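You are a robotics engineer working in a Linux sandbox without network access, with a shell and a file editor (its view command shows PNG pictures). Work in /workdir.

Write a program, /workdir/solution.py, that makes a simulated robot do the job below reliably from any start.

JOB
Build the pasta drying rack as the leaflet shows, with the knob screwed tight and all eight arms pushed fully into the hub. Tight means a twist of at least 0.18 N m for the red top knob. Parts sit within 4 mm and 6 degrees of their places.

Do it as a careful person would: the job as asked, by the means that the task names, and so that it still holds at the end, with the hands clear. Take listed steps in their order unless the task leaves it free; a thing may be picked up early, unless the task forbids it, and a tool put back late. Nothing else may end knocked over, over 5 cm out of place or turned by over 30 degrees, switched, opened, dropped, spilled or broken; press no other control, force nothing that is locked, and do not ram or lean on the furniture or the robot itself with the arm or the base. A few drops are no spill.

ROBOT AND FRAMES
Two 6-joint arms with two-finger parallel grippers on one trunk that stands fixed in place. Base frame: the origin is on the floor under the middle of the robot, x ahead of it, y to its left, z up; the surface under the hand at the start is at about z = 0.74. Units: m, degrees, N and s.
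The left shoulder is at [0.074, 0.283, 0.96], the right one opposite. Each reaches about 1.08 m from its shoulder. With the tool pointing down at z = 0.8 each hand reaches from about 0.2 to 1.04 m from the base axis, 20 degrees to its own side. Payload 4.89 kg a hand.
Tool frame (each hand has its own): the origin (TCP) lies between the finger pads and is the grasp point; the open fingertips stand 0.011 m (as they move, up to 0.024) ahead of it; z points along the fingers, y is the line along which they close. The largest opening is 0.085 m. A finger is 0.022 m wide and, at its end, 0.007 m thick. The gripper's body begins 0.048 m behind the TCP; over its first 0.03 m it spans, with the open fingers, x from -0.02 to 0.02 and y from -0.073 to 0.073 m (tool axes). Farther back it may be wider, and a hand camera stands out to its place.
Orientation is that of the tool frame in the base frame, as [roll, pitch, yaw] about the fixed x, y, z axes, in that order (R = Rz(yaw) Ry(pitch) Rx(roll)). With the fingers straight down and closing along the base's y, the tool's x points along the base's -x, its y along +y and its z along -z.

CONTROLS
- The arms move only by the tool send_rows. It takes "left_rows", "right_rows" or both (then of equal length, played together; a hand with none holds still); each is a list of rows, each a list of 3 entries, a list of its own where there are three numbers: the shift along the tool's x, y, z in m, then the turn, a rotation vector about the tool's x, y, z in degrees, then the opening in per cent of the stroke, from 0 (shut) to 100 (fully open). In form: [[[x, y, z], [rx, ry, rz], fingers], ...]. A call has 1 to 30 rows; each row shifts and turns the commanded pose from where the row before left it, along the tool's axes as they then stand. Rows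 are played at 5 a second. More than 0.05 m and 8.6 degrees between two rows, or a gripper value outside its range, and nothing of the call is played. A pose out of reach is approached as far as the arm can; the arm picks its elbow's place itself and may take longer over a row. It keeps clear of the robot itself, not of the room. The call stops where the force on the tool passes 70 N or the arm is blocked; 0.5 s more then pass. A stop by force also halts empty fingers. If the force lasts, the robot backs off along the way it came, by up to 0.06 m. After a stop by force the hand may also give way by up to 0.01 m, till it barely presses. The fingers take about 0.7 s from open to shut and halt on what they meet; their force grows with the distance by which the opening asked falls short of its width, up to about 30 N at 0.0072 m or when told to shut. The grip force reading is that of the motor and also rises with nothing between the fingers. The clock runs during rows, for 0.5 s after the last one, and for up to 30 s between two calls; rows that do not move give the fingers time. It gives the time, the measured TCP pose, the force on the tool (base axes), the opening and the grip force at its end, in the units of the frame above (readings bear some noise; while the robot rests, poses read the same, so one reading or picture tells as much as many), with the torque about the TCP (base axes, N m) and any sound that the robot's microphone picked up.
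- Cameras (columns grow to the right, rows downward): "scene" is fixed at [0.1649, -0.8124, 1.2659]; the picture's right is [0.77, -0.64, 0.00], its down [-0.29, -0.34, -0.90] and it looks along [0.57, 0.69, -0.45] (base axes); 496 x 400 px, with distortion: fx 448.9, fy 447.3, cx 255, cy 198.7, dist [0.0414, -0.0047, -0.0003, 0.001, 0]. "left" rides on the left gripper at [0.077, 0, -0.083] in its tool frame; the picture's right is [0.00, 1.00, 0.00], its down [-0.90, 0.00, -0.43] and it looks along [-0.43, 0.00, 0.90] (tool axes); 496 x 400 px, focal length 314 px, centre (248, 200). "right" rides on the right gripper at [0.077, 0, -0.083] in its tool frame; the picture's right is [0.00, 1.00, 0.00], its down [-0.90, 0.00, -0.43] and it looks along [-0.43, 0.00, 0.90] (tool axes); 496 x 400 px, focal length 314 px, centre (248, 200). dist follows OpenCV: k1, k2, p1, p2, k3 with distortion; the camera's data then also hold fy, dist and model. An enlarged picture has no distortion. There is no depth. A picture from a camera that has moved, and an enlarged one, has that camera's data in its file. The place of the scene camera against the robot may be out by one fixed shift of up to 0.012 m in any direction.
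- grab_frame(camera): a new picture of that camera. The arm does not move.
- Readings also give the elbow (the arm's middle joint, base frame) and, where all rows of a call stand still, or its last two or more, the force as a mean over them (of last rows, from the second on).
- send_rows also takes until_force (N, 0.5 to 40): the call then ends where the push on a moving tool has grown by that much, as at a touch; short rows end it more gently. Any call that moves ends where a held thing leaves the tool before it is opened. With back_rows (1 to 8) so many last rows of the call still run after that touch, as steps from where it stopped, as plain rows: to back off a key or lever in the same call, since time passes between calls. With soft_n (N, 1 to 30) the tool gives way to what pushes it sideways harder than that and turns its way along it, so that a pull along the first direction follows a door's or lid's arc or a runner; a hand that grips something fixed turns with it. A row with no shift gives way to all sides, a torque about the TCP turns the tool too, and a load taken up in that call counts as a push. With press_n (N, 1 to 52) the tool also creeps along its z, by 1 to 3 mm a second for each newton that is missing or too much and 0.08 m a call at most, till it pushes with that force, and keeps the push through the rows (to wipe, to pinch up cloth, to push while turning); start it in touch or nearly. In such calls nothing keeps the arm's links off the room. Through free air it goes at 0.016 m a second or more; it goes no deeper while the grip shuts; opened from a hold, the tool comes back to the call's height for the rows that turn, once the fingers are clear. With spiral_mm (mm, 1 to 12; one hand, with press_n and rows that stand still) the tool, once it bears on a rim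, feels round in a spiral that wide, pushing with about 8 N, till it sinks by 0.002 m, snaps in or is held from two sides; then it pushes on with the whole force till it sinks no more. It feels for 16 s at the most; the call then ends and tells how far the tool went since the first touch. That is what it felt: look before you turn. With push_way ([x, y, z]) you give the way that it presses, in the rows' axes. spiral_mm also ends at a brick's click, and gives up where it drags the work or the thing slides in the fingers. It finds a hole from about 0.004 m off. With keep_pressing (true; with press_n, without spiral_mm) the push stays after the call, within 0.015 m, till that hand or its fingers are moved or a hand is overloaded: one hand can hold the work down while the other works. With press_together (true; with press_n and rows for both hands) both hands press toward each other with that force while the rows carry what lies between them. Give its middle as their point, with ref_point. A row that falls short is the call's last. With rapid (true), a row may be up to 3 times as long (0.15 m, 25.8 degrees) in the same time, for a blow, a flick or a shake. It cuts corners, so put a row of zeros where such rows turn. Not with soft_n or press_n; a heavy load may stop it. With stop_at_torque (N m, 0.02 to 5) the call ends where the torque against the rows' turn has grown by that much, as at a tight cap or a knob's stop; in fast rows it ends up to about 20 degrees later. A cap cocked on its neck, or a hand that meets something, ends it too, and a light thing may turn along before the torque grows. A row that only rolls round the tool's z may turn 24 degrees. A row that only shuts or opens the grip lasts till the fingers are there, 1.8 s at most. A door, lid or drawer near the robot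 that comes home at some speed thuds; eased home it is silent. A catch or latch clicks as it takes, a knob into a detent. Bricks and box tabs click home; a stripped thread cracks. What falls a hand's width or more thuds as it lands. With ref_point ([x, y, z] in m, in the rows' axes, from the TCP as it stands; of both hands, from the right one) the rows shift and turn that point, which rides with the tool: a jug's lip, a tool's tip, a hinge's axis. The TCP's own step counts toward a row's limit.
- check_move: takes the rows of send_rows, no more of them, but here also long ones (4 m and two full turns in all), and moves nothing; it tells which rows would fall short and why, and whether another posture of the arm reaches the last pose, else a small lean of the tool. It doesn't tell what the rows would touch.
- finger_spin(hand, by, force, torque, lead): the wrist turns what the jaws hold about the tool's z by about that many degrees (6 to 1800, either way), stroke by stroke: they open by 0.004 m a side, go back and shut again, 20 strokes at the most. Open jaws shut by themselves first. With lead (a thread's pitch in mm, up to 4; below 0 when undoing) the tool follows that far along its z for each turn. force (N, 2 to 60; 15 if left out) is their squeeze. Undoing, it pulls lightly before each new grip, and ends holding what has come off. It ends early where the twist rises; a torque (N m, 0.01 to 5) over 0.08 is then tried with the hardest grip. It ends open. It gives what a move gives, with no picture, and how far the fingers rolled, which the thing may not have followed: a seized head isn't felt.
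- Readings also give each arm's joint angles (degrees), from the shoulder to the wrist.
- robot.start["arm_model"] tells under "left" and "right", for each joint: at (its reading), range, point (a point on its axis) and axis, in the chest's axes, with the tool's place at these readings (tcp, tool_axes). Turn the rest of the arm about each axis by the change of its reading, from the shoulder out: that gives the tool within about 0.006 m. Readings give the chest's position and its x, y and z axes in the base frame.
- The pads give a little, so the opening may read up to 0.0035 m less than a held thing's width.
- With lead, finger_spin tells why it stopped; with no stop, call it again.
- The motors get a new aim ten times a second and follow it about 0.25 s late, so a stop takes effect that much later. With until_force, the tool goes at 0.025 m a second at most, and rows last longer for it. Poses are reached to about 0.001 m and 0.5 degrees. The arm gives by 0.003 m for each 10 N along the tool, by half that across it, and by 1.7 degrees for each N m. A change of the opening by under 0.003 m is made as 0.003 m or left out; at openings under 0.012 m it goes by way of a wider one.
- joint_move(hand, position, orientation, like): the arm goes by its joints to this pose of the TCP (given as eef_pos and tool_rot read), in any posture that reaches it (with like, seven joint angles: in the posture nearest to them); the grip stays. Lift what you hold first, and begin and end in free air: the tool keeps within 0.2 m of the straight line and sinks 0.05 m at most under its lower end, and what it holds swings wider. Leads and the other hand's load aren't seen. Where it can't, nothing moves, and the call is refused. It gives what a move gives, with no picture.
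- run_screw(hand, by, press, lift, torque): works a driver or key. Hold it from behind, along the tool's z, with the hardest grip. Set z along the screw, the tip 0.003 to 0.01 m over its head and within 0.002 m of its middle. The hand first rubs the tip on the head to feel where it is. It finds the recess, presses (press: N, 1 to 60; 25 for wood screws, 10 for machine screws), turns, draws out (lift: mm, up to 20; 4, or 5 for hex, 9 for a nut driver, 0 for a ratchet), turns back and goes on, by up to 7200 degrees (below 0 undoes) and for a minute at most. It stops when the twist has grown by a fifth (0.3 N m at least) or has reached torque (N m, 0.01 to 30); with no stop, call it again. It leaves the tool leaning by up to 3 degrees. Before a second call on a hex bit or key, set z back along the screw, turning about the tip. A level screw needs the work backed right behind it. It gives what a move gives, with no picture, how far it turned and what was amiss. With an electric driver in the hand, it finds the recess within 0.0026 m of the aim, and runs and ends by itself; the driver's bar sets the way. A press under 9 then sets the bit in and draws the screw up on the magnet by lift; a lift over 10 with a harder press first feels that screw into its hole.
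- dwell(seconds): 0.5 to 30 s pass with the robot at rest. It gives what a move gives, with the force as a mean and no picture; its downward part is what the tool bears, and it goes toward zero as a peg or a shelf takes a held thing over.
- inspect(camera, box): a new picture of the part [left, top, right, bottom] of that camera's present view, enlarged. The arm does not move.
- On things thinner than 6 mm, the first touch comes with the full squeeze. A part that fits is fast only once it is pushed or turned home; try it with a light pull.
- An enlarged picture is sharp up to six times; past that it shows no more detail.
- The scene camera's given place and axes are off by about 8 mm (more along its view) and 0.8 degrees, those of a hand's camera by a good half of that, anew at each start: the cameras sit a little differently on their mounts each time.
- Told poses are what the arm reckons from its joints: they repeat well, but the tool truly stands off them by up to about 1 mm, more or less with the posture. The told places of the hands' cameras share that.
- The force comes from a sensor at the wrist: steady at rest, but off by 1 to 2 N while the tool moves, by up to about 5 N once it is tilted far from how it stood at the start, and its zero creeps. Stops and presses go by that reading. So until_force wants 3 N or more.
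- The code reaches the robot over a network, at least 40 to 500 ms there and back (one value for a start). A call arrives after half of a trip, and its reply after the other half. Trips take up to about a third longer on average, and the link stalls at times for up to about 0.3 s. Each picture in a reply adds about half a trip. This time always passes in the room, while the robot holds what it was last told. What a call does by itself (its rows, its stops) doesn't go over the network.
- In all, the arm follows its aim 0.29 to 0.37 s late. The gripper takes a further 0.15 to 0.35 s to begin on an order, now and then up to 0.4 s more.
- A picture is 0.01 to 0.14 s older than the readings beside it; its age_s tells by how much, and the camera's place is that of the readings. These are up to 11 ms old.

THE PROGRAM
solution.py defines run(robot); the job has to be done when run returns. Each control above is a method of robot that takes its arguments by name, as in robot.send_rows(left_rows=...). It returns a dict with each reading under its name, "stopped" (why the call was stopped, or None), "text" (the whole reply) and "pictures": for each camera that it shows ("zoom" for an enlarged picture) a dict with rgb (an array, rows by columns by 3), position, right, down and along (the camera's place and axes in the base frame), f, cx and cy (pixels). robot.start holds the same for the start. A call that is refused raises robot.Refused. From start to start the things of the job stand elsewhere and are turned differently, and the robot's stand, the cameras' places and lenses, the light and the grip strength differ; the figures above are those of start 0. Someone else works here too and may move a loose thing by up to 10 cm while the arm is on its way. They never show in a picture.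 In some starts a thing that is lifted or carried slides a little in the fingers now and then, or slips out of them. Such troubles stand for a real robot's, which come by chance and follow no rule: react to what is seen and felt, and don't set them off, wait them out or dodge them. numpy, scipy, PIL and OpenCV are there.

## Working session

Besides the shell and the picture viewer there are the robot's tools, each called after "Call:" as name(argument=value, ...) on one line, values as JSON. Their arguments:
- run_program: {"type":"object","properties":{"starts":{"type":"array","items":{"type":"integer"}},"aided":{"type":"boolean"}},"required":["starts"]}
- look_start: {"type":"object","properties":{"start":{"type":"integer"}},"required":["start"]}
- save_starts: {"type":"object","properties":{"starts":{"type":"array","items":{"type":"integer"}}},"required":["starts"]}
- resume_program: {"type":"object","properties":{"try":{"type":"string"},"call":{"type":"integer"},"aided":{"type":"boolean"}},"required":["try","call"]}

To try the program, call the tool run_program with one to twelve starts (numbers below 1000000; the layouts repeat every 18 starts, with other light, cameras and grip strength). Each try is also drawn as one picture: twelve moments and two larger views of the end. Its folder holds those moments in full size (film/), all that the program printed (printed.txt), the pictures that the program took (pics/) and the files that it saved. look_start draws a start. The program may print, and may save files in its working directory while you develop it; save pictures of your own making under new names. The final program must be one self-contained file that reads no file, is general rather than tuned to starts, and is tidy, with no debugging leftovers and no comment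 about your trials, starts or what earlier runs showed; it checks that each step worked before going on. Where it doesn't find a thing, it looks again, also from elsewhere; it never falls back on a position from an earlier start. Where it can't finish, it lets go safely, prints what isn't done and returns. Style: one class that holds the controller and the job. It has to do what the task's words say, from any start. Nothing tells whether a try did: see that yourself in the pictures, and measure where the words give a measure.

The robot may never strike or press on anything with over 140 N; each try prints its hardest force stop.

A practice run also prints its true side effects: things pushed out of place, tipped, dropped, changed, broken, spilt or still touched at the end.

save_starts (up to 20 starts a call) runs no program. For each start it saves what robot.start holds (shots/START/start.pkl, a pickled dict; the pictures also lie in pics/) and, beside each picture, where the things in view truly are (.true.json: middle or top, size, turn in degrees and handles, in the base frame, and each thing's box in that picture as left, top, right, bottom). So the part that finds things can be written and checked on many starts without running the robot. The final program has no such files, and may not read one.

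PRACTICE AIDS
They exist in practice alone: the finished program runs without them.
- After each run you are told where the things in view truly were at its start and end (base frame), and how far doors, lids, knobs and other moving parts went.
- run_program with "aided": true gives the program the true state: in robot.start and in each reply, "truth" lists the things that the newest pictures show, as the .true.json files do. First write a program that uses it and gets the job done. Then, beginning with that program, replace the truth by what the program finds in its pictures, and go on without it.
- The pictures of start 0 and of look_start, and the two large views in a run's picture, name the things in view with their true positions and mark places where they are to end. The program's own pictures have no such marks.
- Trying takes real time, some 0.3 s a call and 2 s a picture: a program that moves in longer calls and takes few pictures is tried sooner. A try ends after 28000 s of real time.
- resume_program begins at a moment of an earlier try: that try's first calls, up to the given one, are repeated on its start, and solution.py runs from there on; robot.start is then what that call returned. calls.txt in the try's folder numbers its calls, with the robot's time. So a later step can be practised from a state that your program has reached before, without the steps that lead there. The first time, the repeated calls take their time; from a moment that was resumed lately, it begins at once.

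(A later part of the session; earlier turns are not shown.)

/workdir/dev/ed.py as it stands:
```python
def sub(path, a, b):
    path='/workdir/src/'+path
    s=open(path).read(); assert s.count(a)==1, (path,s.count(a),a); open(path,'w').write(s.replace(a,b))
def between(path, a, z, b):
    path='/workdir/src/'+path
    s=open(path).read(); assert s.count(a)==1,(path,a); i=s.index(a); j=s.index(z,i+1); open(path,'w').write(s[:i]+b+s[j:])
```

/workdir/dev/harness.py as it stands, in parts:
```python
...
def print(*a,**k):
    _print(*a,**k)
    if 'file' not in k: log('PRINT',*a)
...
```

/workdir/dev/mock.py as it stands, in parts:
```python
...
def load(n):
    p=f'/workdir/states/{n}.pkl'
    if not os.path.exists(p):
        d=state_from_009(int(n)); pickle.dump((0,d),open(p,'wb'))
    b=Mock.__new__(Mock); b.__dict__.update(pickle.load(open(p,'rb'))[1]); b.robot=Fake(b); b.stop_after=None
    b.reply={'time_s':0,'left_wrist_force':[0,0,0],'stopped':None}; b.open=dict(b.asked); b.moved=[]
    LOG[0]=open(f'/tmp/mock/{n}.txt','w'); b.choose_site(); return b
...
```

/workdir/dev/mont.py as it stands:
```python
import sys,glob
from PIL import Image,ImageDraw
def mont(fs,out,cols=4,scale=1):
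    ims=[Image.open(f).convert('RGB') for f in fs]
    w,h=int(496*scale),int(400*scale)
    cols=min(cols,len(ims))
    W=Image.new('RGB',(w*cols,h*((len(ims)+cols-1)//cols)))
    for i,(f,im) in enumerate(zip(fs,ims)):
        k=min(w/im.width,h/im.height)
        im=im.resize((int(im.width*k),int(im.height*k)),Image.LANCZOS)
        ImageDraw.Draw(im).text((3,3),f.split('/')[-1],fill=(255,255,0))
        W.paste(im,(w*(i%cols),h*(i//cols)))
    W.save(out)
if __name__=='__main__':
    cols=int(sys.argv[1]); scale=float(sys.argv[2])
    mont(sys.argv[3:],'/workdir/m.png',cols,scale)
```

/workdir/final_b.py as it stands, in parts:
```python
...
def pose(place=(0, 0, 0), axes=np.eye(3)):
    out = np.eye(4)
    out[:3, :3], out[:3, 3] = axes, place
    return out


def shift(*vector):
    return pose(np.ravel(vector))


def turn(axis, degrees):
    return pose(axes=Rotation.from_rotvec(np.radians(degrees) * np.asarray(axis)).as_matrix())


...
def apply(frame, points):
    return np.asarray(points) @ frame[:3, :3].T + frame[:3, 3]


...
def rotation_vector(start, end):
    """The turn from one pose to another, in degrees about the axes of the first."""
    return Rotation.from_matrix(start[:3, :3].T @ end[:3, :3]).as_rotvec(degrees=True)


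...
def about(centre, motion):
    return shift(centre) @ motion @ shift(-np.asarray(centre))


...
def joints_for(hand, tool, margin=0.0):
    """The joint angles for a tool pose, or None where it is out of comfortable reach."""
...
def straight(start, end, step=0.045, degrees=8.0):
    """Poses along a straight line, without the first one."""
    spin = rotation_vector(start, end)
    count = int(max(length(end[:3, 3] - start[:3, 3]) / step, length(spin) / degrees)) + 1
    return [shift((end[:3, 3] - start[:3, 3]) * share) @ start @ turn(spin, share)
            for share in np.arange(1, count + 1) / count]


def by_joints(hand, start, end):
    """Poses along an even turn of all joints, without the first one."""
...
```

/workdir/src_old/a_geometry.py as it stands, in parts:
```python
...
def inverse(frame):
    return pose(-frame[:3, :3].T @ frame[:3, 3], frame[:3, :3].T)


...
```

```bash
cd /workdir && sed -n 1,400p src/f_controller.py
```

```text
# ---------------------------------------------------------------- the controller and the job

TABLE_HEIGHT, SITE_RADIUS = 0.74, 0.128
SIDE = {"left": 1, "right": -1}
PARKED = {"left": tool_down((0.42, 0.36, 1.10)), "right": tool_down((0.42, -0.46, 1.10))}
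SURVEY = {"left": (0.38, 0.09), "right": (-0.48, -0.19)}
FACING = 90.0  # the heading of the hub's hole that takes the next arm
HOLD_TILT, ARM_TILT, POST_TILT = -22, -12, 32
KNOB_TWIST, PROOF_TWIST = 0.28, 0.21
GIVE = 0.0006  # m that the two hands give together for each N between them
PATIENCE = 9  # setbacks in a row before giving up
SIDESTEPS = np.vstack([0 * Z, ring(0.9, 0, 6)[[0, 2, 4, 1, 3, 5]]])  # where a part that meets a rim is tried

# For each part of the stack: the part that it is lined up with, the height over its place at which it meets
# the rack and the one at which it is lined up, the turn after which it looks the same, the tilt of the hand
# that watches, and the forces with which it is eased past an edge.
STACK = {
    "upper foot": Record(onto="lower foot", entry=0.028, hover=0.046, symmetry=180, watch=-30, easing=(6, 10, 14)),
    "post": Record(onto="upper foot", entry=0.027, hover=0.092, symmetry=90, watch=-30, easing=(6, 10, 14, 18)),
    "hub": Record(onto="post", entry=0.052, hover=0.070, symmetry=90, watch=-55, easing=(5, 9)),
    "collar": Record(onto="hub", entry=0.024, hover=0.042, symmetry=15, watch=-55, easing=(4, 6)),
    "knob": Record(onto="hub", entry=0.005, hover=0.023, symmetry=15, watch=-55, easing=(4, 6)),
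}

Setback = RuntimeError  # raised where a step does not go as planned


class RackBuilder:
    """The right hand stacks the parts while the left one watches; then it holds the hub for the arms."""

    def __init__(self, robot):
        self.robot, self.reply = robot, robot.start
        self.aim = {hand: self.tool(hand) for hand in SIDE}
        self.asked = dict.fromkeys(SIDE, STROKE)
        self.held = dict.fromkeys(SIDE)
        self.bracing = dict.fromkeys(SIDE, False)
        self.lens = robot.start["pictures"]
        self.gain = {hand: colour_gain(self.lens[hand]["rgb"]) for hand in SIDE}
        self.mount = {hand: inverse(self.tool(hand)) @ told_pose(self.lens[hand]) for hand in SIDE}
        self.mount_error = dict.fromkeys(SIDE, pose())
        self.table = Record(height=TABLE_HEIGHT, inside=None)
        self.wall = np.zeros((0, 3))
        self.fixtures, self.loose, self.built = [], [], []
        self.rack, self.pivot, self.holding = None, None, None
        self.tight = self.checked = self.informed = self.wary = False
        self.setbacks = 0

    # ------------------------------------------------------------ moving

    def tool(self, hand):
        axes = Rotation.from_euler("xyz", self.reply[hand + "_tool_rot"], degrees=True).as_matrix()
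        return pose(self.reply[hand + "_eef_pos"], axes)

    def opening(self, hand):
        return self.reply[hand + "_opening"]

    def send(self, hand, poses, **options):
        """Plays the poses as rows; says whether the force or torque asked for has stopped them.

        The way down is taken more slowly, and every way is once the robot has run into something.
        """
        poses = [each for start, end in zip([self.aim[hand], *poses], poses) for each in straight(
            start, end, 0.012 if self.wary else 0.024 if end[2, 3] < start[2, 3] - 0.015 else 0.05, 8.5)]
        for first in range(0, len(poses), 30):
            rows, last = [], self.aim[hand]
            for each in poses[first:first + 30]:
                rows.append([apply(inverse(last), each[:3, 3]).tolist(), rotation_vector(last, each).tolist(),
                             100 * self.asked[hand] / STROKE])
                last = each
            self.reply = self.robot.send_rows(**{hand + "_rows": rows}, **options)
            stopped = self.reply["stopped"]
            self.aim[hand] = self.tool(hand) if "press_n" in options else last
            if stopped:
                self.aim = {each: self.tool(each) for each in SIDE}
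            if stopped and "left the tool" in stopped:
                raise Setback(f"the {hand} hand has lost what it held")
            if stopped and (not options or "passed its limit" in stopped):
                self.wary = True
                raise Setback(f"the {hand} hand has run into something")
            if stopped:
                return True
        return False

    def move(self, hand, goal, step=0.045, **options):
        return self.send(hand, straight(self.aim[hand], goal, step), **options)

    def approach(self, hand, goals):
        """Moves through the goals, making up each time for what the arm was off; gives that trim."""
        trim = pose()
        for goal in goals:
            self.move(hand, goal @ trim, step=0.01)
            trim = inverse(self.tool(hand)) @ self.aim[hand]
            self.note("trim", None, (self.tool(hand) - goal)[:3, 3], rotation_vector(goal, self.tool(hand)) / 1000)
        return trim

    def grip(self, hand, opening):
        self.asked[hand] = min(opening, STROKE)
        self.send(hand, [self.aim[hand]])

    def things(self):
        return [*self.fixtures, *self.loose, *self.built]

    def obstacles(self, things, *more):
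        return cKDTree(np.vstack([self.wall, *map(skin, things), *more]))

    def arm_and_load(self, hand, tool):
        load = [apply(tool, skin(self.held[hand]))] if self.held[hand] else []
        return np.vstack([arm_points(hand, tool, self.opening(hand)), *load])

    def clearance(self, hand, tool, opening, around, load=None):
        """The least gap between the arm, with its load, and the obstacles; below zero where it can't be."""
        joints = joints_for(hand, tool, -2)
        heights = hand_heights(tool, opening) - self.table.height
        if joints is None or heights[0] < -0.001:
            return -1.0
        centres, radii = link_balls(hand, joints)
        gaps = [(around.query(centres, distance_upper_bound=0.12)[0] - radii).min(),
                (centres[:, 2] - radii).min() - self.table.height, heights[2:].min()]
        near = around.query_ball_point(apply(tool, (0.01, 0, -0.065)), 0.14)
        if near:
            gaps.append(hand_gaps(tool, opening, around.data[near]).min())
        if load:
            points = apply(tool, skin(load)[::11])
            gaps += [around.query(points, distance_upper_bound=0.06)[0].min() - 0.003,
                     points[:, 2].min() - self.table.height]
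        return min(gaps)

    def route(self, hand, goal, around, margin):
        """A free way to the goal: directly, or else higher up and nearer to the robot."""
        start, opening = self.aim[hand], max(self.asked[hand], self.opening(hand))

        def gap(tool):
            return self.clearance(hand, tool, opening, around, self.held[hand])

        def free(tool, enough, growth):
            return gap(tool) >= min(enough, *(room - 0.002 + growth * length(tool[:3, 3] - end[:3, 3])
                                              for end, room in ends))

        def detour(tool, height, inward):
            back = unit((apply(MIRROR[hand], SHOULDER) - tool[:3, 3]) * (1, 1, 0))
            return shift(max(self.table.height + height - tool[2, 3], 0) * Z + inward * back) @ tool

        ends = [(start, max(gap(start), -0.005)), (goal, gap(goal))]
        if ends[1][1] < margin:
            return None
        for care, (early, late), height in product(((0.02, 0.2), (0.008, 0.03)),
                                                   ((0, 0), (0.12, 0), (0, 0.12), (0.15, 0.15), (0.3, 0.3)),
                                                   (0, 0.14, 0.22, 0.3, 0.38, 0.46, 0.56)):
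            up, over = detour(start, height, early), detour(goal, height, late)
            joints = joints_for(hand, up, -2), joints_for(hand, over)
            if joints[0] is None or joints[1] is None:
                continue
            poses = straight(start, up) if not np.allclose(start, up) else []
            poses += by_joints(hand, *joints) + (straight(over, goal) if not np.allclose(over, goal) else [])
            if all(free(each, *care) for each in poses):
                return poses
        return None

    def reach(self, hand, goals, *reserved, margin=0.003):
        """Goes to the first of the goals that has a free way and gives its number, or None."""
        other = OTHER[hand]
        around = self.obstacles(self.things(), self.arm_and_load(other, self.aim[other]), *reserved)
        for number, goal in enumerate(goals):
            poses = self.route(hand, goal, around, margin)
            if poses:
                self.send(hand, [*poses, goal])
                if length((self.tool(hand) - goal)[:3, 3]) > 0.0025:
                    self.aim[hand] = self.tool(hand)
                    self.move(hand, goal)
                return number
        return None

    def travel(self, hand, goals, *reserved):
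        number = self.reach(hand, goals, *reserved)
        if number is None:
            raise Setback(f"the {hand} hand has no free way")
        if length((self.tool(hand) - goals[number])[:3, 3]) > 0.008:
            raise Setback(f"the {hand} hand fell short of its goal")
        return number

    def release(self, hand):
        """Lets go of the rack, if the hand is bracing it."""
        if self.bracing[hand]:
            self.bracing[hand] = False
            self.grip(hand, self.opening(hand) + 0.02)
            self.move(hand, self.aim[hand] @ shift(-0.07 * Z))

    def park(self, hand):
        self.release(hand)
        if not np.allclose(self.aim[hand], PARKED[hand], atol=0.01):
            self.travel(hand, [PARKED[hand]])

    # ------------------------------------------------------------ looking

    def look(self, hand, points=None):
        """A view from the hand's camera, enlarged on the given points."""
        if points is None:
            picture = self.robot.grab_frame(camera=hand)["pictures"][hand]
        else:
            whole = self.lens[hand]
            size = np.array(whole["rgb"].shape[1::-1])
            camera = Record(at=self.aim[hand] @ self.mount[hand] @ self.mount_error[hand], focus=whole["f"],
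                            centre=np.array([whole["cx"], whole["cy"]]))
            pixels = np.clip(project(camera, points), 0, size)
            half = size / 2 * np.clip(((np.ptp(pixels, axis=0) + 40) / size).max(), 0.3, 1)
            centre = np.clip((pixels.min(0) + pixels.max(0)) / 2, half, size - half)
            box = np.r_[centre - half, centre + half].round().astype(int).tolist()
            picture = self.robot.inspect(camera=hand, box=box)["pictures"]["zoom"]
        view = make_view(picture, self.gain[hand], self.mount[hand], self.mount_error[hand], self.opening(hand))
        view.hand, other = hand, OTHER[hand]
        view.cover.append(Record(shape=hand_shape(self.opening(other)), at=self.aim[other]))
        return view

    def watch(self, hand, spot, distance, tilt, yaws, zoom=None, reserved=()):
        """Views of a place from about these headings, as far as the hand can get there."""
        self.asked[hand], views = STROKE, []
        for yaw in yaws:
            goals = [looking_at(spot, distance + farther, yaw + aside, tilt + steeper)
                     for steeper, farther, aside in product((0, -12, 15, 30), (0, 0.06, 0.12), (0, -15, 15, -30))]
            if self.reach(hand, goals, *reserved, margin=0.018) is not None:
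                views.append(self.look(hand, zoom))
        return views

    def overview(self, hand):
        """Views of the hand's half of the table from above."""
        self.park(OTHER[hand])
        self.asked[hand], views = STROKE, []
        for y in SURVEY[hand]:
            place = np.array([0.67 - 0.02 * (self.setbacks % 3), y, self.table.height + 0.4])
            self.travel(hand, [tool_down(place + offset, tilt=15) for offset in (0, 0.04 * Z, -0.06 * Y, 0.06 * Y)])
            views.append(self.look(hand))
        return views

    def calibrate(self, hand, views):
        """Finds how the hand's camera sits on its mount, by looking at the parts from several sides."""
        marks = []
        for view in views:
            wanted = {"post": 1, "lower foot": 1, "upper foot": 1, "hub": 1, "knob": 1, "arm": 8}
            marks += [mark for mark in search([view], self.table, wanted, [*self.fixtures, *marks], calibrated=False)
                      if mark.match > 0.8 and mark.seen > 20]
        if len(marks) < 2:
            raise Setback(f"the {hand} camera sees too few parts")
        for mark in marks:
            mark.at = shift((self.table.height - skin(mark)[:, 2].min()) * Z) @ mark.at
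        places = np.array([middle(mark) for mark in marks])
        crowding = np.exp(-(length(places[:, None] - places) / 0.15) ** 2).sum(1)
        target = places[(crowding - 12 * length(places[:, :2] - (0.66, 0.2 * SIDE[hand]))).argmax()]
        for distance, yaw, tilt in ((0.26, 100, 40), (0.32, 0, -15), (0.2, 0, 15), (0.26, -100, 40)):
            if self.reach(hand, [looking_at(target, distance, yaw, tilt - less) for less in (0, 15, 30)]) is not None:
                views.append(self.look(hand))
        for reaches in ((0.016, 0.012, 0.008, 0.005, 0.003), (0.003, 0.0015, 0.0008, 0.0005)):
            errors = fit([(mark, lying_freedom(mark, 10, least_rise=2)) for mark in marks], views, reaches,
                         adrift=[views], drift=(8, 0.86))
            self.mount_error[hand] = self.mount_error[hand] @ errors[0]
            marks = [mark for mark in marks if mark.match > 0.6]
            if len(marks) < 2:
                raise Setback(f"the {hand} camera's views do not agree")
        return marks

    def map_room(self, views, height):
        """Finds the table, the leaflet on it and the wall along its left edge."""
        self.table = find_table(views, height)
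        edge = GRID[self.table.inside > 0][:, 1].max() + 0.012
        self.wall = np.array([(x, edge, z) for x in np.arange(0.1, 1.3, 0.015) for z in np.arange(0.7, 1.5, 0.015)])
        leaflet = find_leaflet(views, self.table)
        self.fixtures = [leaflet] if leaflet else []

    def take_stock(self):
        """Calibrates both cameras, finds all that is on the table and chooses where the rack is to stand."""
        self.mount_error = dict.fromkeys(SIDE, pose())
        views, heights = [], []
        for hand in SIDE:
            own = self.overview(hand)
            views += own
            self.map_room(views, self.table.height)
            heights += [skin(mark)[:, 2].min() for mark in self.calibrate(hand, own)]
        self.map_room(views, np.percentile(heights, 35))
        self.find_loose(views)
        self.choose_site()

    def missing(self):
        return {kind: count - sum(thing.kind == kind for thing in self.things()) for kind, count in KIT.items()}

    def find_loose(self, views):
        """Finds the tray, the block and the loose parts; looks from more places if any of them is missing."""
        for again in (False, True):
            for hand in SIDE if again else ():
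                self.park(OTHER[hand])
                for x, y, yaw in ((0.55, 0.4, 0), (0.88, 0.35, 30), (0.85, 0.05, -30), (0.6, 0.08, -60)):
                    spot = np.array([x, y * SIDE[hand] - 0.07, self.table.height])
                    views = views + self.watch(hand, spot, 0.33, 5, [yaw * SIDE[hand]])
            self.loose = []
            leaflet = [thing for thing in self.fixtures if thing.kind == "leaflet"]
            found = search(views, self.table, dict(self.missing(), tray=1, block=1), [*leaflet, *self.built])
            self.loose = [thing for thing in found if thing.kind in KIT]
            fixtures = {thing.kind: thing for thing in (*self.fixtures, *found) if thing.kind not in KIT}
            self.fixtures = list(fixtures.values())
            self.note("stock", views[0], *found)
            if not any(self.missing().values()) and {"tray", "block"} <= set(fixtures):
                break

    def confirm(self, hand, thing, close=False):
        """Measures a thing afresh from where the hand is; says whether it is still there."""
        view, cover = self.look(hand, skin(thing)), without(self.things(), thing)
        if close:
            seen = part(thing.kind, thing.at)
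            fit([(seen, lying_freedom(seen, 2, 1))], [view], (0.003, 0.0015, 0.0006), cover)
        else:
            seen = best_reading(thing, [view], cover, self.table.height)
        self.note("confirm", view, seen)
        if seen.match < 0.55 and seen.part_match < 0.8 or seen.seen < 20:
            return False
        thing.at = seen.at
        return True

    def note(self, *args):
        pass

    # ------------------------------------------------------------ picking up and putting down

    def free_grips(self, hand, thing, around, tilts=(0,), leans=(0,), suits=None):
        """The grips on a thing that the hand can make without touching anything else, the best first."""
        free, least_gap = [], 0.001 - 0.0006 * min(self.setbacks, 5)
        for grip in grips(thing, self.table.height, tilts, leans):
            if suits and not suits(thing, grip):
                continue
            ends = [joints_for(hand, grip.tool @ shift(-back * Z), 2) for back in (0, LOOK_BACK)]
            if ends[0] is None or ends[1] is None:
                continue
            for spare in (0.024, 0.016, 0.009):
                grip.hand, grip.opening = hand, min(grip.width + spare, STROKE)
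                gaps = [self.clearance(hand, grip.tool @ shift(-back * Z), grip.opening, around)
                        for back in (0, 0.03, 0.07, LOOK_BACK)]
                if min(gaps) > (0.003 if spare > 0.01 else least_gap) and gaps[-1] > 0.008:
                    grip.cost += 60 * (0.024 - spare) + 100 * max(0.012 - min(gaps), 0) + abs(ends[0][5]) / 400
                    free.append(grip)
                    break
        return sorted(free, key=lambda grip: grip.cost)

    def take(self, thing, options):
        """Goes to a thing by one of these grips, looks at it from close by and shuts the fingers on it."""
        first = self.setbacks % len(options)
        for grip in options[first:] + options[:first]:
            hand = grip.hand
            self.asked[hand] = grip.opening
            if self.reach(hand, [grip.tool @ shift(-LOOK_BACK * Z)]) is not None:
                break
        else:
            raise Setback(f"there is no free way to the {thing.kind}")
        axis = thing.at[:3, 2]
        if not self.confirm(hand, thing):
            raise Setback(f"the {thing.kind} is not where it was")
        if angle(thing.at[:3, 2], axis) > 40:
            self.informed = True
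            raise Setback(f"the {thing.kind} lies otherwise than it seemed from afar")
        tool = min((each.tool for each in grips(thing, self.table.height, [grip.tilt], [grip.lean])), default=grip.tool,
                   key=lambda at: length((at - grip.tool)[:3, 3]) + length(rotation_vector(at, grip.tool)) / 500)
        self.move(hand, tool @ shift(-0.04 * Z))
        self.move(hand, tool, until_force=6)
        if length(self.aim[hand][:3, 3] - tool[:3, 3]) > 0.004 or not self.confirm(hand, thing, close=True):
            self.move(hand, tool @ shift(-LOOK_BACK * Z))
            raise Setback(f"the {thing.kind} is not between the fingers")
        self.grip(hand, 0)
        self.loose, self.built = without(self.loose, thing), without(self.built, thing)
        self.held[hand] = Record(kind=thing.kind, shape=thing.shape, at=inverse(self.aim[hand]) @ thing.at,
                                 width=grip.width, origin=thing.at)
        return grip

    def pick(self, thing, options):
        grip = self.take(thing, options)
        self.move(grip.hand, shift(0.055 * Z) @ self.aim[grip.hand], step=0.02)
        self.check_hold(grip.hand)
        return grip

    def holds(self, hand):
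        return -0.005 < self.opening(hand) - self.held[hand].width < 0.004

    def check_hold(self, hand):
        if not self.holds(hand):
            raise Setback(f"the {self.held[hand].kind} is not in the fingers as it should be")

    def let_go(self, hand, spare=0.014, back=0.07):
        """Opens the fingers and draws them back; gives the thing that they held."""
        held, self.held[hand] = self.held[hand], None
        thing = part(held.kind, right_way_up(held.kind, self.aim[hand] @ held.at))
        self.grip(hand, max(held.width, self.opening(hand)) + spare)
        self.move(hand, self.aim[hand] @ shift(-back * Z))
        return thing

    def put_down(self, hand, places):
        """Puts the held thing down at the first of these poses that it can get to."""
        tools = [at @ inverse(self.held[hand].at) for at in places]
        tool = tools[self.travel(hand, [shift(0.055 * Z) @ each for each in tools])]
        self.check_hold(hand)
        self.move(hand, shift(0.025 * Z) @ tool)
        self.move(hand, shift(-0.0005 * Z) @ tool, step=0.003, until_force=4)
        self.loose.append(self.let_go(hand, spare=0.01))
        return self.loose[-1]

    # ------------------------------------------------------------ making room
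```

```bash
cd /workdir && python3 dev/mont.py 3 0.85 runs/068_start104/pics/117_zoom.png runs/068_start104/pics/120_zoom.png runs/068_start104/film/05_196s.png && python3 -c "
import json
for n in ('117','120'):
    print(json.load(open(f'runs/068_start104/pics/{n}_zoom.json')))
"
```

```text
{'position': [0.6416, -0.5229, 0.9733], 'right': [-0.0463, -0.999, 0.0009], 'down': [-0.9931, 0.046, -0.1074], 'along': [0.1072, -0.0058, -0.9942], 'f': 313.5, 'cx': 248.0, 'cy': 200.0, 'age_s': 0.017}
{'position': [0.7011, -0.5265, 0.8783], 'right': [-0.0468, -0.9988, -0.0041], 'down': [-0.994, 0.047, -0.0986], 'along': [0.0987, -0.0005, -0.9951], 'f': 313.5, 'cx': 248.0, 'cy': 200.0, 'age_s': 0.046}
```

View /workdir/m.png

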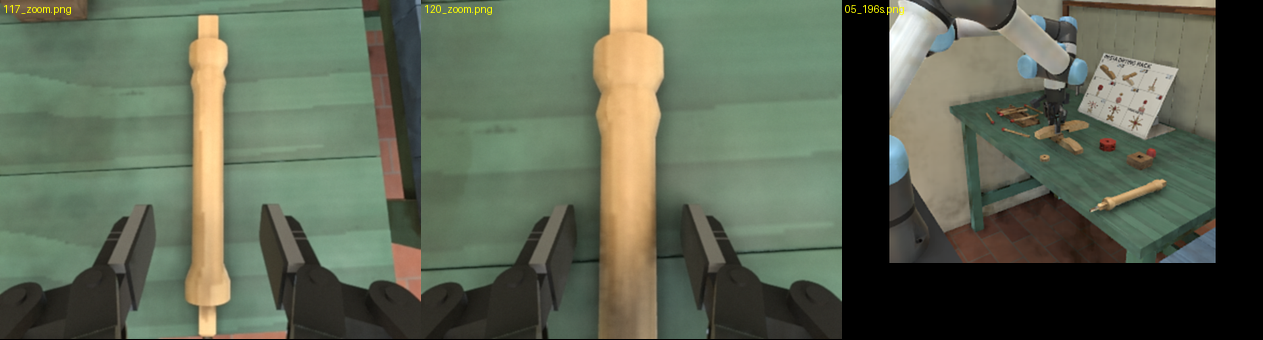

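```bash
cd /workdir && cat > solution.py <<'E'
def run(robot):
    s = robot.start
    print(s["text"][:900])
    robot.grab_frame(camera="scene")
    robot.grab_frame(camera="right")
E
sed -n 400,524p src/f_controller.py
```

```text
    # ------------------------------------------------------------ making room

    def choose_site(self):
        """Chooses a place for the rack that both hands reach and from which little has to be moved."""
        places = GRID[(abs(GRID - (0.69, -0.13)) < (0.1, 0.16)).all(-1)]
        index = cells(places)
        costs = 8 * length(places - (0.69, -0.13)) + 1000 * np.maximum(SITE_RADIUS - self.table.inside[index], 0)
        for thing in self.things():
            room = room_around([thing])[index]
            if thing.kind not in KIT:
                costs += 1000 * np.maximum((0.19 if thing.kind == "leaflet" else SITE_RADIUS + 0.01) - room, 0)
            elif thing.kind != "lower foot":
                costs += room < SITE_RADIUS + 0.005
        self.rack = shift(*places[costs.argmin()], self.table.height)

    def room_for_rack(self, kind):
        """Points on what the rack, and the hand on it, will take up by the time that a part is fetched."""
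        if kind in (*FEET, "post"):
            return np.zeros((0, 3))
        rings = [(radius, 28) for radius in range(10, 115, 10)] + [(30, z) for z in range(28, 305, 8)]
        rings += [(radius, z) for radius in range(35, 160, 10) for z in (234, 250)] if kind == "arm" else []
        points = self.rack[:3, 3] + np.vstack([ring(radius, z, 64) for radius, z in rings])
        if kind == "arm":
            points = np.vstack([points, arm_points("right", self.hub_grip(self.rack, 0), STROKE)])
        return points

    def working_grips(self, thing, around):
        """The grips from which a part can go to its seat."""
        hand = "left" if thing.kind == "arm" else "right"
        tilt = {"arm": ARM_TILT, "post": POST_TILT}.get(thing.kind, 0)
        return self.free_grips(hand, thing, around, [tilt], suits=fit_for_work)

    def any_grips(self, thing, others):
        """The best grip of each sort on a part, with either hand."""
        around, sorts = self.obstacles(others), {}
        for leans in ((0,), (-25, -9, 9, 25)):
            for hand in SIDE:
                for grip in self.free_grips(hand, thing, around, (0, -20, 20, -33, 35, 57), leans):
                    sorts.setdefault((hand, grip.tilt, grip.lean, grip.tool[:3, 0] @ thing.at[:3, 2] > 0), grip)
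            if len(sorts) > 3:
                break
        return sorted(sorts.values(), key=lambda grip: grip.cost)

    def burden(self, thing):
        return [other for other in without(self.loose, thing) if lies_on(other, thing)]

    def spots(self, thing, flat):
        """Free places on the table for a part, beside the rack and on the side of the hand that will fetch it."""
        room = np.minimum.reduce([room_around(without(self.things(), thing)), self.table.inside - 0.03,
                                  length(GRID - self.rack[:2, 3]) - SITE_RADIUS])
        return free_spots(thing, flat, room, self.rack[:3, 3] + (0.36 if thing.kind == "arm" else -0.28) * Y)

    def better_places(self, thing, grip):
        """A few poses to which this grip can bring a part, and at which it is ready for its turn."""
        others = without(self.things(), thing)
        flat, held = laid_down(thing, grip), inverse(thing.at) @ grip.tool
        if right_way_up(thing.kind, flat)[2, 2] < -0.7:
            return []
        now, later = self.obstacles(others), self.obstacles(others, self.room_for_rack(thing.kind))
        toppled = thing.kind not in ("arm", "post") and abs(flat[2, 2]) < 0.7
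        found, failed = [], 0
        for at in self.spots(thing, flat):
            low = shift(max(0.006, self.table.height - hand_heights(at @ held, grip.width)[0]) * Z) @ at @ held
            tools = [low, low @ shift(-0.07 * Z), shift(0.055 * Z) @ at @ held]
            if all(joints_for(grip.hand, tool, 4) is not None for tool in tools) and all(
                    self.clearance(grip.hand, tool, grip.width + 0.01, now) > 0.008 for tool in tools):
                there = part(thing.kind, right_way_up(thing.kind, at))
                if toppled or any(each.cost < 1.6 for each in self.working_grips(there, later)):
                    found.append(at)
                else:
                    failed += 1
            if len(found) == 3 or failed > (30 if found else 400):
                break
        return found

    def put_aside(self, thing, tried=()):
        """Moves a part to a better place, or first another one that hinders that; says whether it found a way."""
        hinderers, others = self.burden(thing), without(self.things(), thing)
        options = [] if hinderers else self.any_grips(thing, others)
        for grip in sorted(options[self.setbacks:] + options[:self.setbacks],
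                           key=lambda grip: -round(right_way_up(thing.kind, laid_down(thing, grip))[2, 2])):
            places = self.better_places(thing, grip)
            if places:
                self.release(grip.hand)
                self.park(OTHER[grip.hand])
                before = thing.at
                self.pick(thing, [grip])
                self.put_down(grip.hand, [at @ turn(Z, rotation_vector(before, thing.at)[2]) for at in places])
                return True
        if not hinderers and not options:
            own = cKDTree(skin(thing))
            nearest = sorted(without(self.loose, thing), key=lambda other: own.query(skin(other))[0].min())
            hinderers = next((nearest[:count] for count in (1, 2, 3)
                              if self.any_grips(thing, without(others, *nearest[:count]))), [])
        return any(self.put_aside(other, (*tried, thing)) for other in without(hinderers, *tried))

    def clear_site(self):
        """Moves away what lies where the rack turns, and what could not be taken later on."""
        def on_site(thing):
            return thing.kind != "lower foot" and length(skin(thing)[:, :2] - self.rack[:2, 3]).min() < SITE_RADIUS

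        def awkward(thing):
            around = self.obstacles(self.fixtures, self.room_for_rack(thing.kind))
            return on_site(thing) or not self.working_grips(thing, around)

        for _ in range(len(self.loose)):
            if not any(map(self.put_aside, filter(awkward, self.loose))):
                break
        if any(map(on_site, self.loose)):
            raise Setback("the rack's place can't be cleared")

    def choose(self, kind):
        """A loose part of this kind and the grips for it; what hinders is moved first."""
        for _ in range(5):
            things = sorted((thing for thing in self.loose if thing.kind == kind),
                            key=lambda thing: length(middle(thing) - self.rack[:3, 3]))
            for thing in things:
                around = self.obstacles(without(self.things(), thing), self.room_for_rack(kind))
                options = [] if self.burden(thing) else self.working_grips(thing, around)
                if options:
                    return thing, options
            if not any(map(self.put_aside, things)):
                break
        raise Setback(f"no {kind} can be taken" if things else f"no {kind} is to be seen")
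```

Call:
resume_program(try="068_start104", call=100)

```text
start 104: the program ran to its end; ended at 238 s after 2 calls; force stops 0; side effects: pr post on the floor; picture: runs/069_start104/film.png
truly, at the start (base frame, m): lower rack foot middle [0.748, -0.009, 0.754], turned -93.0 degrees; upper rack foot middle [0.676, -0.256, 0.754], turned 82.0 degrees; turned rack post middle [0.653, -0.523, 0.757], turned -93.0 degrees; red rack hub middle [0.842, -0.232, 0.754], turned -90.0 degrees; wooden collar middle [0.597, -0.179, 0.746], turned -143.0 degrees; drying arm middle [0.614, 0.289, 0.746], turned -104.0 degrees; drying arm middle [0.749, 0.446, 0.746], turned 56.0 degrees; drying arm middle [0.725, 0.298, 0.761], turned 180.0 degrees; drying arm middle [0.725, 0.266, 0.761], turned 180.0 degrees; drying arm middle [0.864, 0.062, 0.746], turned 57.0 degrees; drying arm middle [0.626, 0.076, 0.746], turned 113.0 degrees; drying arm middle [0.725, 0.17, 0.761], turned 180.0 degrees; drying arm middle [0.629, -0.111, 0.746], turned 88.0 degrees; red top knob middle [0.916, -0.374, 0.755], turned 79.0 degrees
truly, at the end (base frame, m): lower rack foot middle [0.731, -0.101, 0.754], turned -94.0 degrees; upper rack foot middle [0.731, -0.101, 0.754], turned 87.0 degrees; turned rack post middle [0.586, -0.373, 0.757], turned 143.0 degrees; red rack hub middle [0.842, -0.232, 0.754], turned -90.0 degrees; wooden collar middle [0.597, -0.179, 0.746], turned -143.0 degrees; drying arm middle [0.614, 0.289, 0.746], turned -104.0 degrees; drying arm middle [0.844, 0.292, 0.746], turned 95.0 degrees; drying arm middle [0.725, 0.298, 0.761], turned 180.0 degrees; drying arm middle [0.725, 0.266, 0.761], turned 180.0 degrees; drying arm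 middle [0.864, 0.062, 0.746], turned 57.0 degrees; drying arm middle [0.626, 0.076, 0.746], turned 113.0 degrees; drying arm middle [0.725, 0.17, 0.761], turned 180.0 degrees; drying arm middle [0.898, 0.202, 0.746], turned -132.0 degrees; red top knob middle [0.916, -0.374, 0.755], turned 79.0 degrees
time_s: 237.1
left_eef_pos: [0.4197, 0.3599, 1.0996]
left_tool_rot: [-180.0, 0.1, 180.0]
left_wrist_force: [1.2, 0.5, 0.6]
left_torque: [-0.06, 0.16, 0.01]
left_opening: 0.0851
left_gripper_force: 0.0
left_joint angles: [-12.0, -21.1, 0.0, 113.3, 92.3, 90.0, -12.1]
left_elbow: [-0.0878, 0.3809, 1.357]
right_eef_pos: [0.7236, -0.4039, 0.8387]
right_tool_rot: [154.6, -22.6, 82.8]
right_wrist_force: [0.6, -0.4, -0.8]
right_torque: [0.1, -0.01, 0.04]
right_opening: 0.0
right_gripper_force: 23.6
right_joint angles: [-19.7, 31.1, 0.0, 114.0, 167.6, 64.4, 87.9]
right_elbow: [0.2691, -0.4867, 1.324]
right joints allow a turn about the tool's z of: [80.0, -260.0]
chest position: [-0.0001, -0.0002, 0.96]
chest axes: [[1.0, 0.0, 0.0], [0.0, 1.0, 0.0], [0.0, 0.0, 1.0]]
stopped in row 10 (right hand): the held thing left the tool; the commanded pose is now the measured one
```

```bash
cd /workdir && grep -l "right hand has lost" runs/*/printed.txt | tr '\n' ' '; echo; grep -n '"post"' src/b_shapes.py src/d_vision.py src/e_search.py; cat dev/mk.sh; cat dev/x84.py | head -50; sed -n 1,60p dev/harness.py
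```

```text
runs/047_start66/printed.txt runs/047_start68/printed.txt runs/047_start70/printed.txt runs/051_start74/printed.txt runs/051_start78/printed.txt runs/057_start124/printed.txt runs/057_start92/printed.txt runs/057_start97/printed.txt runs/059_start93/printed.txt runs/060_start93/printed.txt runs/066_start75/printed.txt runs/067_start75/printed.txt runs/068_start104/printed.txt 
src/b_shapes.py:74:    "post": shape([(prism(4, (-26.7, 12.6), (-24.8, 16), (0, 16)), "wood"),
src/b_shapes.py:105:    "post": shift(FOOT_HEIGHT * Z),
src/e_search.py:6:KIT = {"lower foot": 1, "upper foot": 1, "post": 1, "hub": 1, "collar": 1, "knob": 1, "arm": 8}
src/e_search.py:13:    "post": [(LYING, range(0, 360, 5))],
src/e_search.py:144:    axis = thing.at[:3, 2] if thing.kind in ("arm", "post") else thing.at[:3, 0]
src/e_search.py:145:    rise, roll, lean = {"arm": (8, 0.01, 6), "post": (5, 20, 3)}.get(thing.kind, (1.5, 0.5, 0.5))
src/e_search.py:175:    rolls = {"hub": (0, 45), "post": (0, 22.5, 45, 67.5)}.get(guess.kind, [0])
src/e_search.py:178:    if guess.kind == "post":
src/e_search.py:179:        readings += [part("post", each.at @ about(POST_BODY / 2 * Z, turn(X, 180))) for each in readings]
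#!/bin/bash
# usage: dev/mk.sh [experiment.py]
cd /workdir
if [ -n "$1" ]; then cat src/*.py > solution.py; echo >> solution.py; cat dev/tools.py dev/harness.py "$@" >> solution.py; else cat src/*.py > solution.py; fi
python3 -m py_compile solution.py && wc -l solution.py
def run(robot):
    if robot.start['time_s']<0.01: return Dev(Tap(robot)).go('stock')
    import glob
    b=Dev.restore(robot,sorted(glob.glob('/workdir/runs/06*_start84/ck_stock.pkl'))[0])
    b.reply=b.robot.dwell(seconds=0.5); b.aim={h:b.tool(h) for h in SIDE}; b.asked=dict.fromkeys(SIDE,STROKE)
    b.loose=[]; b.place_rack(shift(0.707,-0.124,b.table.height)@turn(Z,0)); b.tight=True
    for k in SEATS: b.add(k,SEATS[k]).home=True
    for hole in range(8):
        if hole!=2: b.add('arm',arm_seat(hole),hole).home=True
    b.look_again(); b.checkpoint('found')
    b.go()
import time, traceback
LOG=[None]
def log(*a):
    if LOG[0] is None: LOG[0]=open('log.txt','a')
    print(*a,file=LOG[0],flush=True)
class Tap:
    """Counts and logs calls (development only)."""
    def __init__(s,robot,n=0): s._r=robot; s.start=robot.start; s.Refused=robot.Refused; s.n=n; s.truth=robot.start.get('truth'); s.t=robot.start.get('time_s',0)
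    def __getattr__(s,name):
        f=getattr(s._r,name)
        def call(**k):
            r=f(**k); s.n+=1; s.t=r.get('time_s',s.t)
            if r.get('truth'): s.truth=r['truth']
            if name not in('grab_frame','inspect'):
                h='left' if 'left_rows' in k or k.get('hand')=='left' else 'right'
                extra={a:b for a,b in k.items() if not a.endswith('_rows') and a!='push_way'}
                log(f"    [{s.n}] t={s.t} {h[0].upper()}{len(k.get(h+'_rows',[]))}",(np.array(r[h+'_eef_pos'])*1000).round().astype(int),'F',np.round(r[h+'_wrist_force']).astype(int),f"o={r[h+'_opening']*1000:.1f}",extra or '',brief(r))
            return r
        return call
def brief(r):
    t=[l for l in r['text'].split('\n') if l.strip() and not l.startswith(('left_','right_','chest','time_s','left joints','right joints'))]
    return ' | '.join(t)[:300]
def off_truth(thing,truth):
    c=[(length(middle(thing)-q['centre']),q) for q in truth or [] if NAMES.get(q['name'],'').split()[-1:]==thing.kind.split()[-1:]]
    if not c: return ''
    q=min(c,key=lambda a:a[0])[1]; m=apply(thing.at,0.1126*Z) if thing.kind=='post' else middle(thing)
    r=f" roll{(heading(thing.at[:3,0])-q['yaw']+45)%90-45:.1f}" if thing.kind=='post' and upright(thing) else ''
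    return ' err'+str(((m-q['centre'])*1000).round(1))+r
class Dev(RackBuilder):
    shots=0; saving=True; stop_after=None; steps_done=0
    def note(s,name,view,*things):
        s.shots+=1
        parts=[t for t in things if hasattr(t,'kind')]
        log(f'  [{s.robot.n}] {name}',getattr(view,'hand',''),' '.join((f"{t.kind}:{getattr(t,'match',0):.2f}/{getattr(t,'seen',0)}"+(off_truth(t,s.robot.truth) if name!='stock' else '')) if hasattr(t,'kind') else str(np.round(np.array(t)*(1000 if np.abs(t).max()<0.2 else 1),1)) if isinstance(t,(float,np.ndarray,list)) else str(t) for t in things))
        if view is not None and s.saving:
            save(f'v{s.robot.n:03d}_{s.shots%10}{name}.jpg',overlay(view,parts,2,cover=[t for t in s.things() if not any(length(middle(t)-middle(u))<0.01 for u in parts)]))
        if name=='done':
            s.steps_done+=1; s.checkpoint(str(s.robot.n))
            if s.stop_after and s.stop_after in things[0]: raise KeyboardInterrupt
    def take_stock(s):
        super().take_stock(); s.checkpoint('stock'); log('  site',s.rack[:3,3].round(3),'table',s.table.height,s.missing())
        if s.stop_after=='stock': raise KeyboardInterrupt
    def put_aside(s,thing,tried=()):
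        log('  aside',thing.kind,middle(thing).round(3)); return super().put_aside(thing,tried)
    cap=10**9
    def free_hands(s):
        log('  FREE HANDS')
        if s.robot.n>s.cap: raise KeyboardInterrupt
        super().free_hands()
    def checkpoint(s,name):
        d={k:v for k,v in s.__dict__.items() if k not in('robot',)}
        pickle.dump((s.robot.n,d),open(f'ck_{name}.pkl','wb')); log('CHECKPOINT',name,'call',s.robot.n,'t',s.reply['time_s'])
    @classmethod
    def restore(cls,robot,path):
        n,d=pickle.load(open(path,'rb')); s=cls.__new__(cls); s.holding=None; s.checked=False; s.informed=False; s.wary=False; s.__dict__.update(d); s.robot=Tap(robot,n); s.stop_after=None
        if 'mount' not in d: s.mount={h:inverse(s.tool(h))@told_pose(s.robot.grab_frame(camera=h)['pictures'][h]) if robot.start else MOUNT for h in SIDE}
        return s
    def look(s,h,points=None):
        v=super().look(h,points); d=inverse(s.tool(h))@v.tool
        log('    look',h,fmt(d)); return v
```

```bash
cd /workdir && for r in runs/*/log.txt; do grep -B6 "left the tool" $r | grep -q . && { echo -n "$r: "; grep -E "confirm|left the tool" $r | grep -B1 "left the tool" | grep confirm | awk '{print $3,$4,$5}' | tr '\n' ';'; echo; }; done 2>/dev/null | tail -40; sed -n 60,90p dev/harness.py; cat dev/full.py; sed -n 74,80p src/b_shapes.py; cat dev/xside.py
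```

```text
runs/022_start0/log.txt: right hub:0.87/468 err[;left arm:1.00/270 err[-0.1;
runs/022_start38/log.txt: left arm:1.00/274 err[0.5;
runs/024_start40/log.txt: left arm:1.00/271 err[-0.3;left arm:0.95/282 err[1.;
runs/024_start41/log.txt: right hub:0.94/453 err[-1.1;
runs/024_start43/log.txt: right hub:0.97/465 err[;left arm:1.00/274 err[;left arm:0.99/276 err[-0.1;
runs/026_start40/log.txt: left arm:0.99/269.0 err[-0.1;
runs/030_start40/log.txt: left arm:1.00/267 err[-0.3;
runs/031_start46/log.txt: right collar:0.96/363 err[;left arm:1.00/264 err[-0.3;left arm:1.00/269 err[-0.1;
runs/031_start47/log.txt: left arm:0.99/269 err[-0.1;left arm:0.96/268 err[-0.2;
runs/031_start48/log.txt: right upper foot:1.00/370;left arm:0.99/269 err[-0.2;
runs/033_start48/log.txt: left arm:0.99/267 err[;left arm:0.99/271 err[-0.6;
runs/036_start47/log.txt: left arm:1.00/266 err[;left arm:1.00/269 err[;
runs/036_start53/log.txt: left arm:0.96/266 err[;left arm:0.98/271 err[;
runs/036_start55/log.txt: left arm:1.00/268 err[;
runs/036_start56/log.txt: left arm:1.00/272 err[0.1;
runs/036_start59/log.txt: left arm:1.00/271 err[-0.;
runs/036_start61/log.txt: left arm:1.00/272 err[;left arm:0.99/272 err[;left arm:0.99/268 err[-0.2;
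runs/047_start62/log.txt: left arm:1.00/274 err[-0.5;
runs/047_start63/log.txt: left arm:1.00/273 err[-0.3;left arm:0.96/271 err[;left arm:0.99/271 err[;
runs/047_start65/log.txt: left arm:1.00/271 err[0.5;
runs/047_start66/log.txt: right post:0.93/274 err[;
runs/047_start68/log.txt: right knob:0.84/305 err[;left arm:1.00/274 err[;left arm:1.00/270 err[;
runs/047_start70/log.txt: right upper foot:1.00/349;left arm:1.00/273 err[-0.9;left arm:0.99/272 err[-1.;left arm:1.00/277 err[-0.9;
runs/047_start71/log.txt: left arm:0.99/265 err[-0.4;left arm:0.99/263 err[-0.2;
runs/051_start74/log.txt: right lower foot:1.00/359;left arm:0.99/276 err[-0.4;
runs/051_start75/log.txt: left arm:1.00/271 err[0.1;
runs/051_start76/log.txt: left arm:1.00/275 err[-0.4;
runs/051_start78/log.txt: right post:0.93/287 err[-0.2;left arm:1.00/268 err[-0.3;
runs/051_start80/log.txt: left arm:0.91/288 err[-0.2;left arm:1.00/274 err[;
runs/063_start84/log.txt: left arm:0.93/244 err[-0.5;
runs/066_start75/log.txt: right post:0.89/259 err[-0.7;
runs/067_start75/log.txt: right upper foot:1.00/317;
        log('    look',h,fmt(d)); return v
    def go(s,stop_after=None):
        s.stop_after=stop_after
        try: s.build()
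        except KeyboardInterrupt: print('stopped after',stop_after,'t',s.robot.t); return
        except Exception: print('\n'.join(l[:150] for l in traceback.format_exc().split('\n') if '^^' not in l)[-700:]); log(traceback.format_exc()); return
        s.finish(); print('t',s.robot.t,'calls',s.robot.n)
_print=print
def print(*a,**k):
    _print(*a,**k)
    if 'file' not in k: log('PRINT',*a)
def dv(t): return (np.sqrt(np.diag(t.doubt))*[1e3,1e3,1e3,57,57,57]).round(2)
def checkpoint_for(robot,pattern='*'):
    import glob
    t=robot.start['time_s']; best=None
    for f in sorted(glob.glob(f'/workdir/runs/{pattern}/log.txt')):
        for l in open(f):
            if l.startswith('CHECKPOINT') and abs(float(l.split()[-1])-t)<1.5:
                p=f.replace('log.txt',f'ck_{l.split()[1]}.pkl'); d=pickle.load(open(p,'rb'))[1]['reply']
                if length(np.subtract(d['left_eef_pos'],robot.start['left_eef_pos']))<0.002: best=p
    return best
def run(robot):
    Dev(Tap(robot)).go()
    "post": shape([(prism(4, (-26.7, 12.6), (-24.8, 16), (0, 16)), "wood"),
                   (turned((0, 17), (9, 17), (20, 12)), "wood"),
                   (turned((20, 12), (29.3, 14.6), (39.7, 12)), "wood"),
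                   (turned((39.7, 12), (174.5, 12)), "wood"),
                   (turned((174.5, 12), (187.6, 17), (200, 17)), "wood"),
                   (prism(4, (200, 12), (223.7, 12), (226.2, 8)), "wood"),
                   (turned((226.2, 3.8), (252, 3.8)), "other")], middle=0.105),
class Fresh:
    def __init__(s, robot):
        s._r = robot; pics = {}
        for h in SIDE:
            r = robot.grab_frame(camera=h); pics[h] = r["pictures"][h]
        s.start = dict(robot.dwell(seconds=0.5), pictures=pics)
    def __getattr__(s, name): return getattr(s._r, name)
def run(robot):
    global grips
    tap=Tap(robot); b = Dev(tap); b.take_stock()
    normal=grips
    def shallow(*a,**k):
        G=normal(*a,**k)
        for g in G: g.tool=g.tool@shift(-0.014*Z)
        return G
    grips=shallow
    for kind, roll in (("upper foot", 67), ("lower foot", -67)):
        try:
            foot = [t for t in b.loose if t.kind == kind][0]
            b.park("left"); b.pick(foot, b.free_grips("right", foot, b.obstacles(without(b.things(), foot))))
            held = b.held["right"]
            flat = resting(kind, turn(foot.at[:3, 0], roll) @ pose(axes=foot.at[:3, :3]))
            tools = [at @ inverse(held.at) for at in b.spots(foot, flat)[:150]]
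            log('lift needed',b.table.height + 0.001 - hand_heights(tools[0], 0.042))
            tools = [shift(max(0,b.table.height + 0.001 - hand_heights(t, 0.042).min()) * Z) @ t for t in tools]
            around = b.obstacles(b.things())
            tools = [t for t in tools if all(b.clearance("right", u, 0.042, around) > 0.006 for u in (shift(0.008*Z)@t, t @ shift(-0.07 * Z), shift(0.055 * Z) @ t))]
            t = tools[b.travel("right", [shift(0.055 * Z) @ t for t in tools])]
            low=apply(t,skin(held))[:,2].min()-b.table.height
            b.move("right", shift(-(low+0.001)*Z)@t, step=0.003, until_force=4); log('edge above table',apply(b.tool("right"),skin(held))[:,2].min()-b.table.height)
            th = b.let_go("right", spare=0.006); b.loose.append(th)
            b.move("right", shift(0.06 * Z) @ b.aim["right"])
        except Exception as e:
            print("setup:", kind, repr(e)); b.free_hands()
    grips=normal
    b.park("right"); b.grip("right", STROKE)
    b.move("right", tool_down((0.54, -0.16, 1.07)))
    b=Dev(Tap(Fresh(robot),tap.n+3)); b.take_stock()
    print("stock", [(t.kind, middle(t).round(3).tolist(), round(float(angle(t.at[:3, 2], Z)))) for t in b.loose if t.kind in FEET])
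    if any(abs(t.at[2,2])<0.7 for t in b.loose if t.kind in FEET): b.go('post')
```

```bash
cd /workdir && cat > dev/xdrop.py <<'E'
VARIANT="B"
def run(robot):
    r=robot.start
    t=pose(r["right_eef_pos"],Rotation.from_euler("xyz",r["right_tool_rot"],degrees=True).as_matrix())
    u=pose([0.7236,-0.4039,0.8387],Rotation.from_euler("xyz",[154.6,-22.6,82.8],degrees=True).as_matrix())
    a,b=joints_for("right",t,-2),joints_for("right",u,-2)
    way=by_joints("right",a,a+1.5*(b-a))
    if VARIANT[0]=="C": way=straight(t,shift(0.04,0.18,0.035)@about(t[:3,3],turn(Z,110))@t)
    k={"A":1,"B":3,"C":3,"C1":1}[VARIANT]
    way=[e for s,g in zip([t,*way],way) for e in straight(s,g,0.05/k,8.5/k)]
    rows=[[apply(inverse(l),e[:3,3]).tolist(),rotation_vector(l,e).tolist(),0] for l,e in zip([t,*way],way)]
    for i in range(0,len(rows),30):
        r=robot.send_rows(right_rows=rows[i:i+30])
        if r["stopped"]: break
    print(len(rows),i,r["stopped"],r["right_eef_pos"],r["right_tool_rot"])
    for i in range(5):
        r=robot.grab_frame(camera="scene")
        print(r["time_s"],[(q["centre"],q["yaw"]) for q in r["truth"] if "post" in q["name"]]); robot.dwell(seconds=0.5)
E
dev/mk.sh dev/xdrop.py
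```

```text
2175 solution.py
```

Call:
resume_program(try="068_start104", call=99, aided=true)

```text
start 104: the program crashed; ended at 240 s after 2 calls; force stops 0; side effects: none; picture: runs/070_start104/film.png
truly, at the start (base frame, m): lower rack foot middle [0.748, -0.009, 0.754], turned -93.0 degrees; upper rack foot middle [0.676, -0.256, 0.754], turned 82.0 degrees; turned rack post middle [0.653, -0.523, 0.757], turned -93.0 degrees; red rack hub middle [0.842, -0.232, 0.754], turned -90.0 degrees; wooden collar middle [0.597, -0.179, 0.746], turned -143.0 degrees; drying arm middle [0.614, 0.289, 0.746], turned -104.0 degrees; drying arm middle [0.749, 0.446, 0.746], turned 56.0 degrees; drying arm middle [0.725, 0.298, 0.761], turned 180.0 degrees; drying arm middle [0.725, 0.266, 0.761], turned 180.0 degrees; drying arm middle [0.864, 0.062, 0.746], turned 57.0 degrees; drying arm middle [0.626, 0.076, 0.746], turned 113.0 degrees; drying arm middle [0.725, 0.17, 0.761], turned 180.0 degrees; drying arm middle [0.629, -0.111, 0.746], turned 88.0 degrees; red top knob middle [0.916, -0.374, 0.755], turned 79.0 degrees
truly, at the end (base frame, m): lower rack foot middle [0.731, -0.101, 0.754], turned -94.0 degrees; upper rack foot middle [0.731, -0.101, 0.754], turned 87.0 degrees; turned rack post middle [0.718, -0.48, 0.757], turned -37.0 degrees; red rack hub middle [0.842, -0.232, 0.754], turned -90.0 degrees; wooden collar middle [0.597, -0.179, 0.746], turned -143.0 degrees; drying arm middle [0.614, 0.289, 0.746], turned -104.0 degrees; drying arm middle [0.844, 0.292, 0.746], turned 95.0 degrees; drying arm middle [0.725, 0.298, 0.761], turned 180.0 degrees; drying arm middle [0.725, 0.266, 0.761], turned 180.0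 degrees; drying arm middle [0.864, 0.062, 0.746], turned 57.0 degrees; drying arm middle [0.626, 0.076, 0.746], turned 113.0 degrees; drying arm middle [0.725, 0.17, 0.761], turned 180.0 degrees; drying arm middle [0.898, 0.202, 0.746], turned -132.0 degrees; red top knob middle [0.916, -0.374, 0.755], turned 79.0 degrees
45 0 stopped in row 24 (right hand): the held thing left the tool; the commanded pose is now the measured one [0.7162, -0.4322, 0.8332] [159.8, -25.9, 64.2]
Traceback (most recent call last):
  File "solution.py", line 2175, in run
    print(r["time_s"],[(q["centre"],q["yaw"]) for q in r["truth"] if "post" in q["name"]]); robot.dwell(seconds=0.5)
          ~^^^^^^^^^^
KeyError: 'time_s'
```

```bash
cd /workdir && rm -rf src_068 && cp -r src src_068 && python3 - <<'E'
exec(open('dev/ed.py').read())
sub('src/f_controller.py','''        The way down is taken more slowly, and every way is once the robot has run into something.
        """
        poses = [each for start, end in zip([self.aim[hand], *poses], poses) for each in straight(
            start, end, 0.012 if self.wary else 0.024 if end[2, 3] < start[2, 3] - 0.015 else 0.05, 8.5)]
''','''        A part is carried slowly, so that it won't roll far if it falls. The way down is taken slowly too, and every
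        way is once the robot has run into something.
        """
        step = 0.012 if self.wary else 0.016 if self.held[hand] else 0.05
        degrees = 2.9 if self.held[hand] else 8.5
        poses = [each for start, end in zip([self.aim[hand], *poses], poses)
                 for each in straight(start, end, min(step, 0.024) if end[2, 3] < start[2, 3] - 0.015 else step, degrees)]
''')
E
python3 dev/final.py; grep -n "A part is carried" -A8 solution.py
```

```text
2027 lines; long: []
unused: ['__init__']
attrs: []
classes ['RackBuilder'] False FalseTraceback (most recent call last):
  File "<stdin>", line 2, in <module>
  File "<string>", line 3, in sub
FileNotFoundError: [Errno 2] No such file or directory: '/workdir/src/src/f_controller.py'
```

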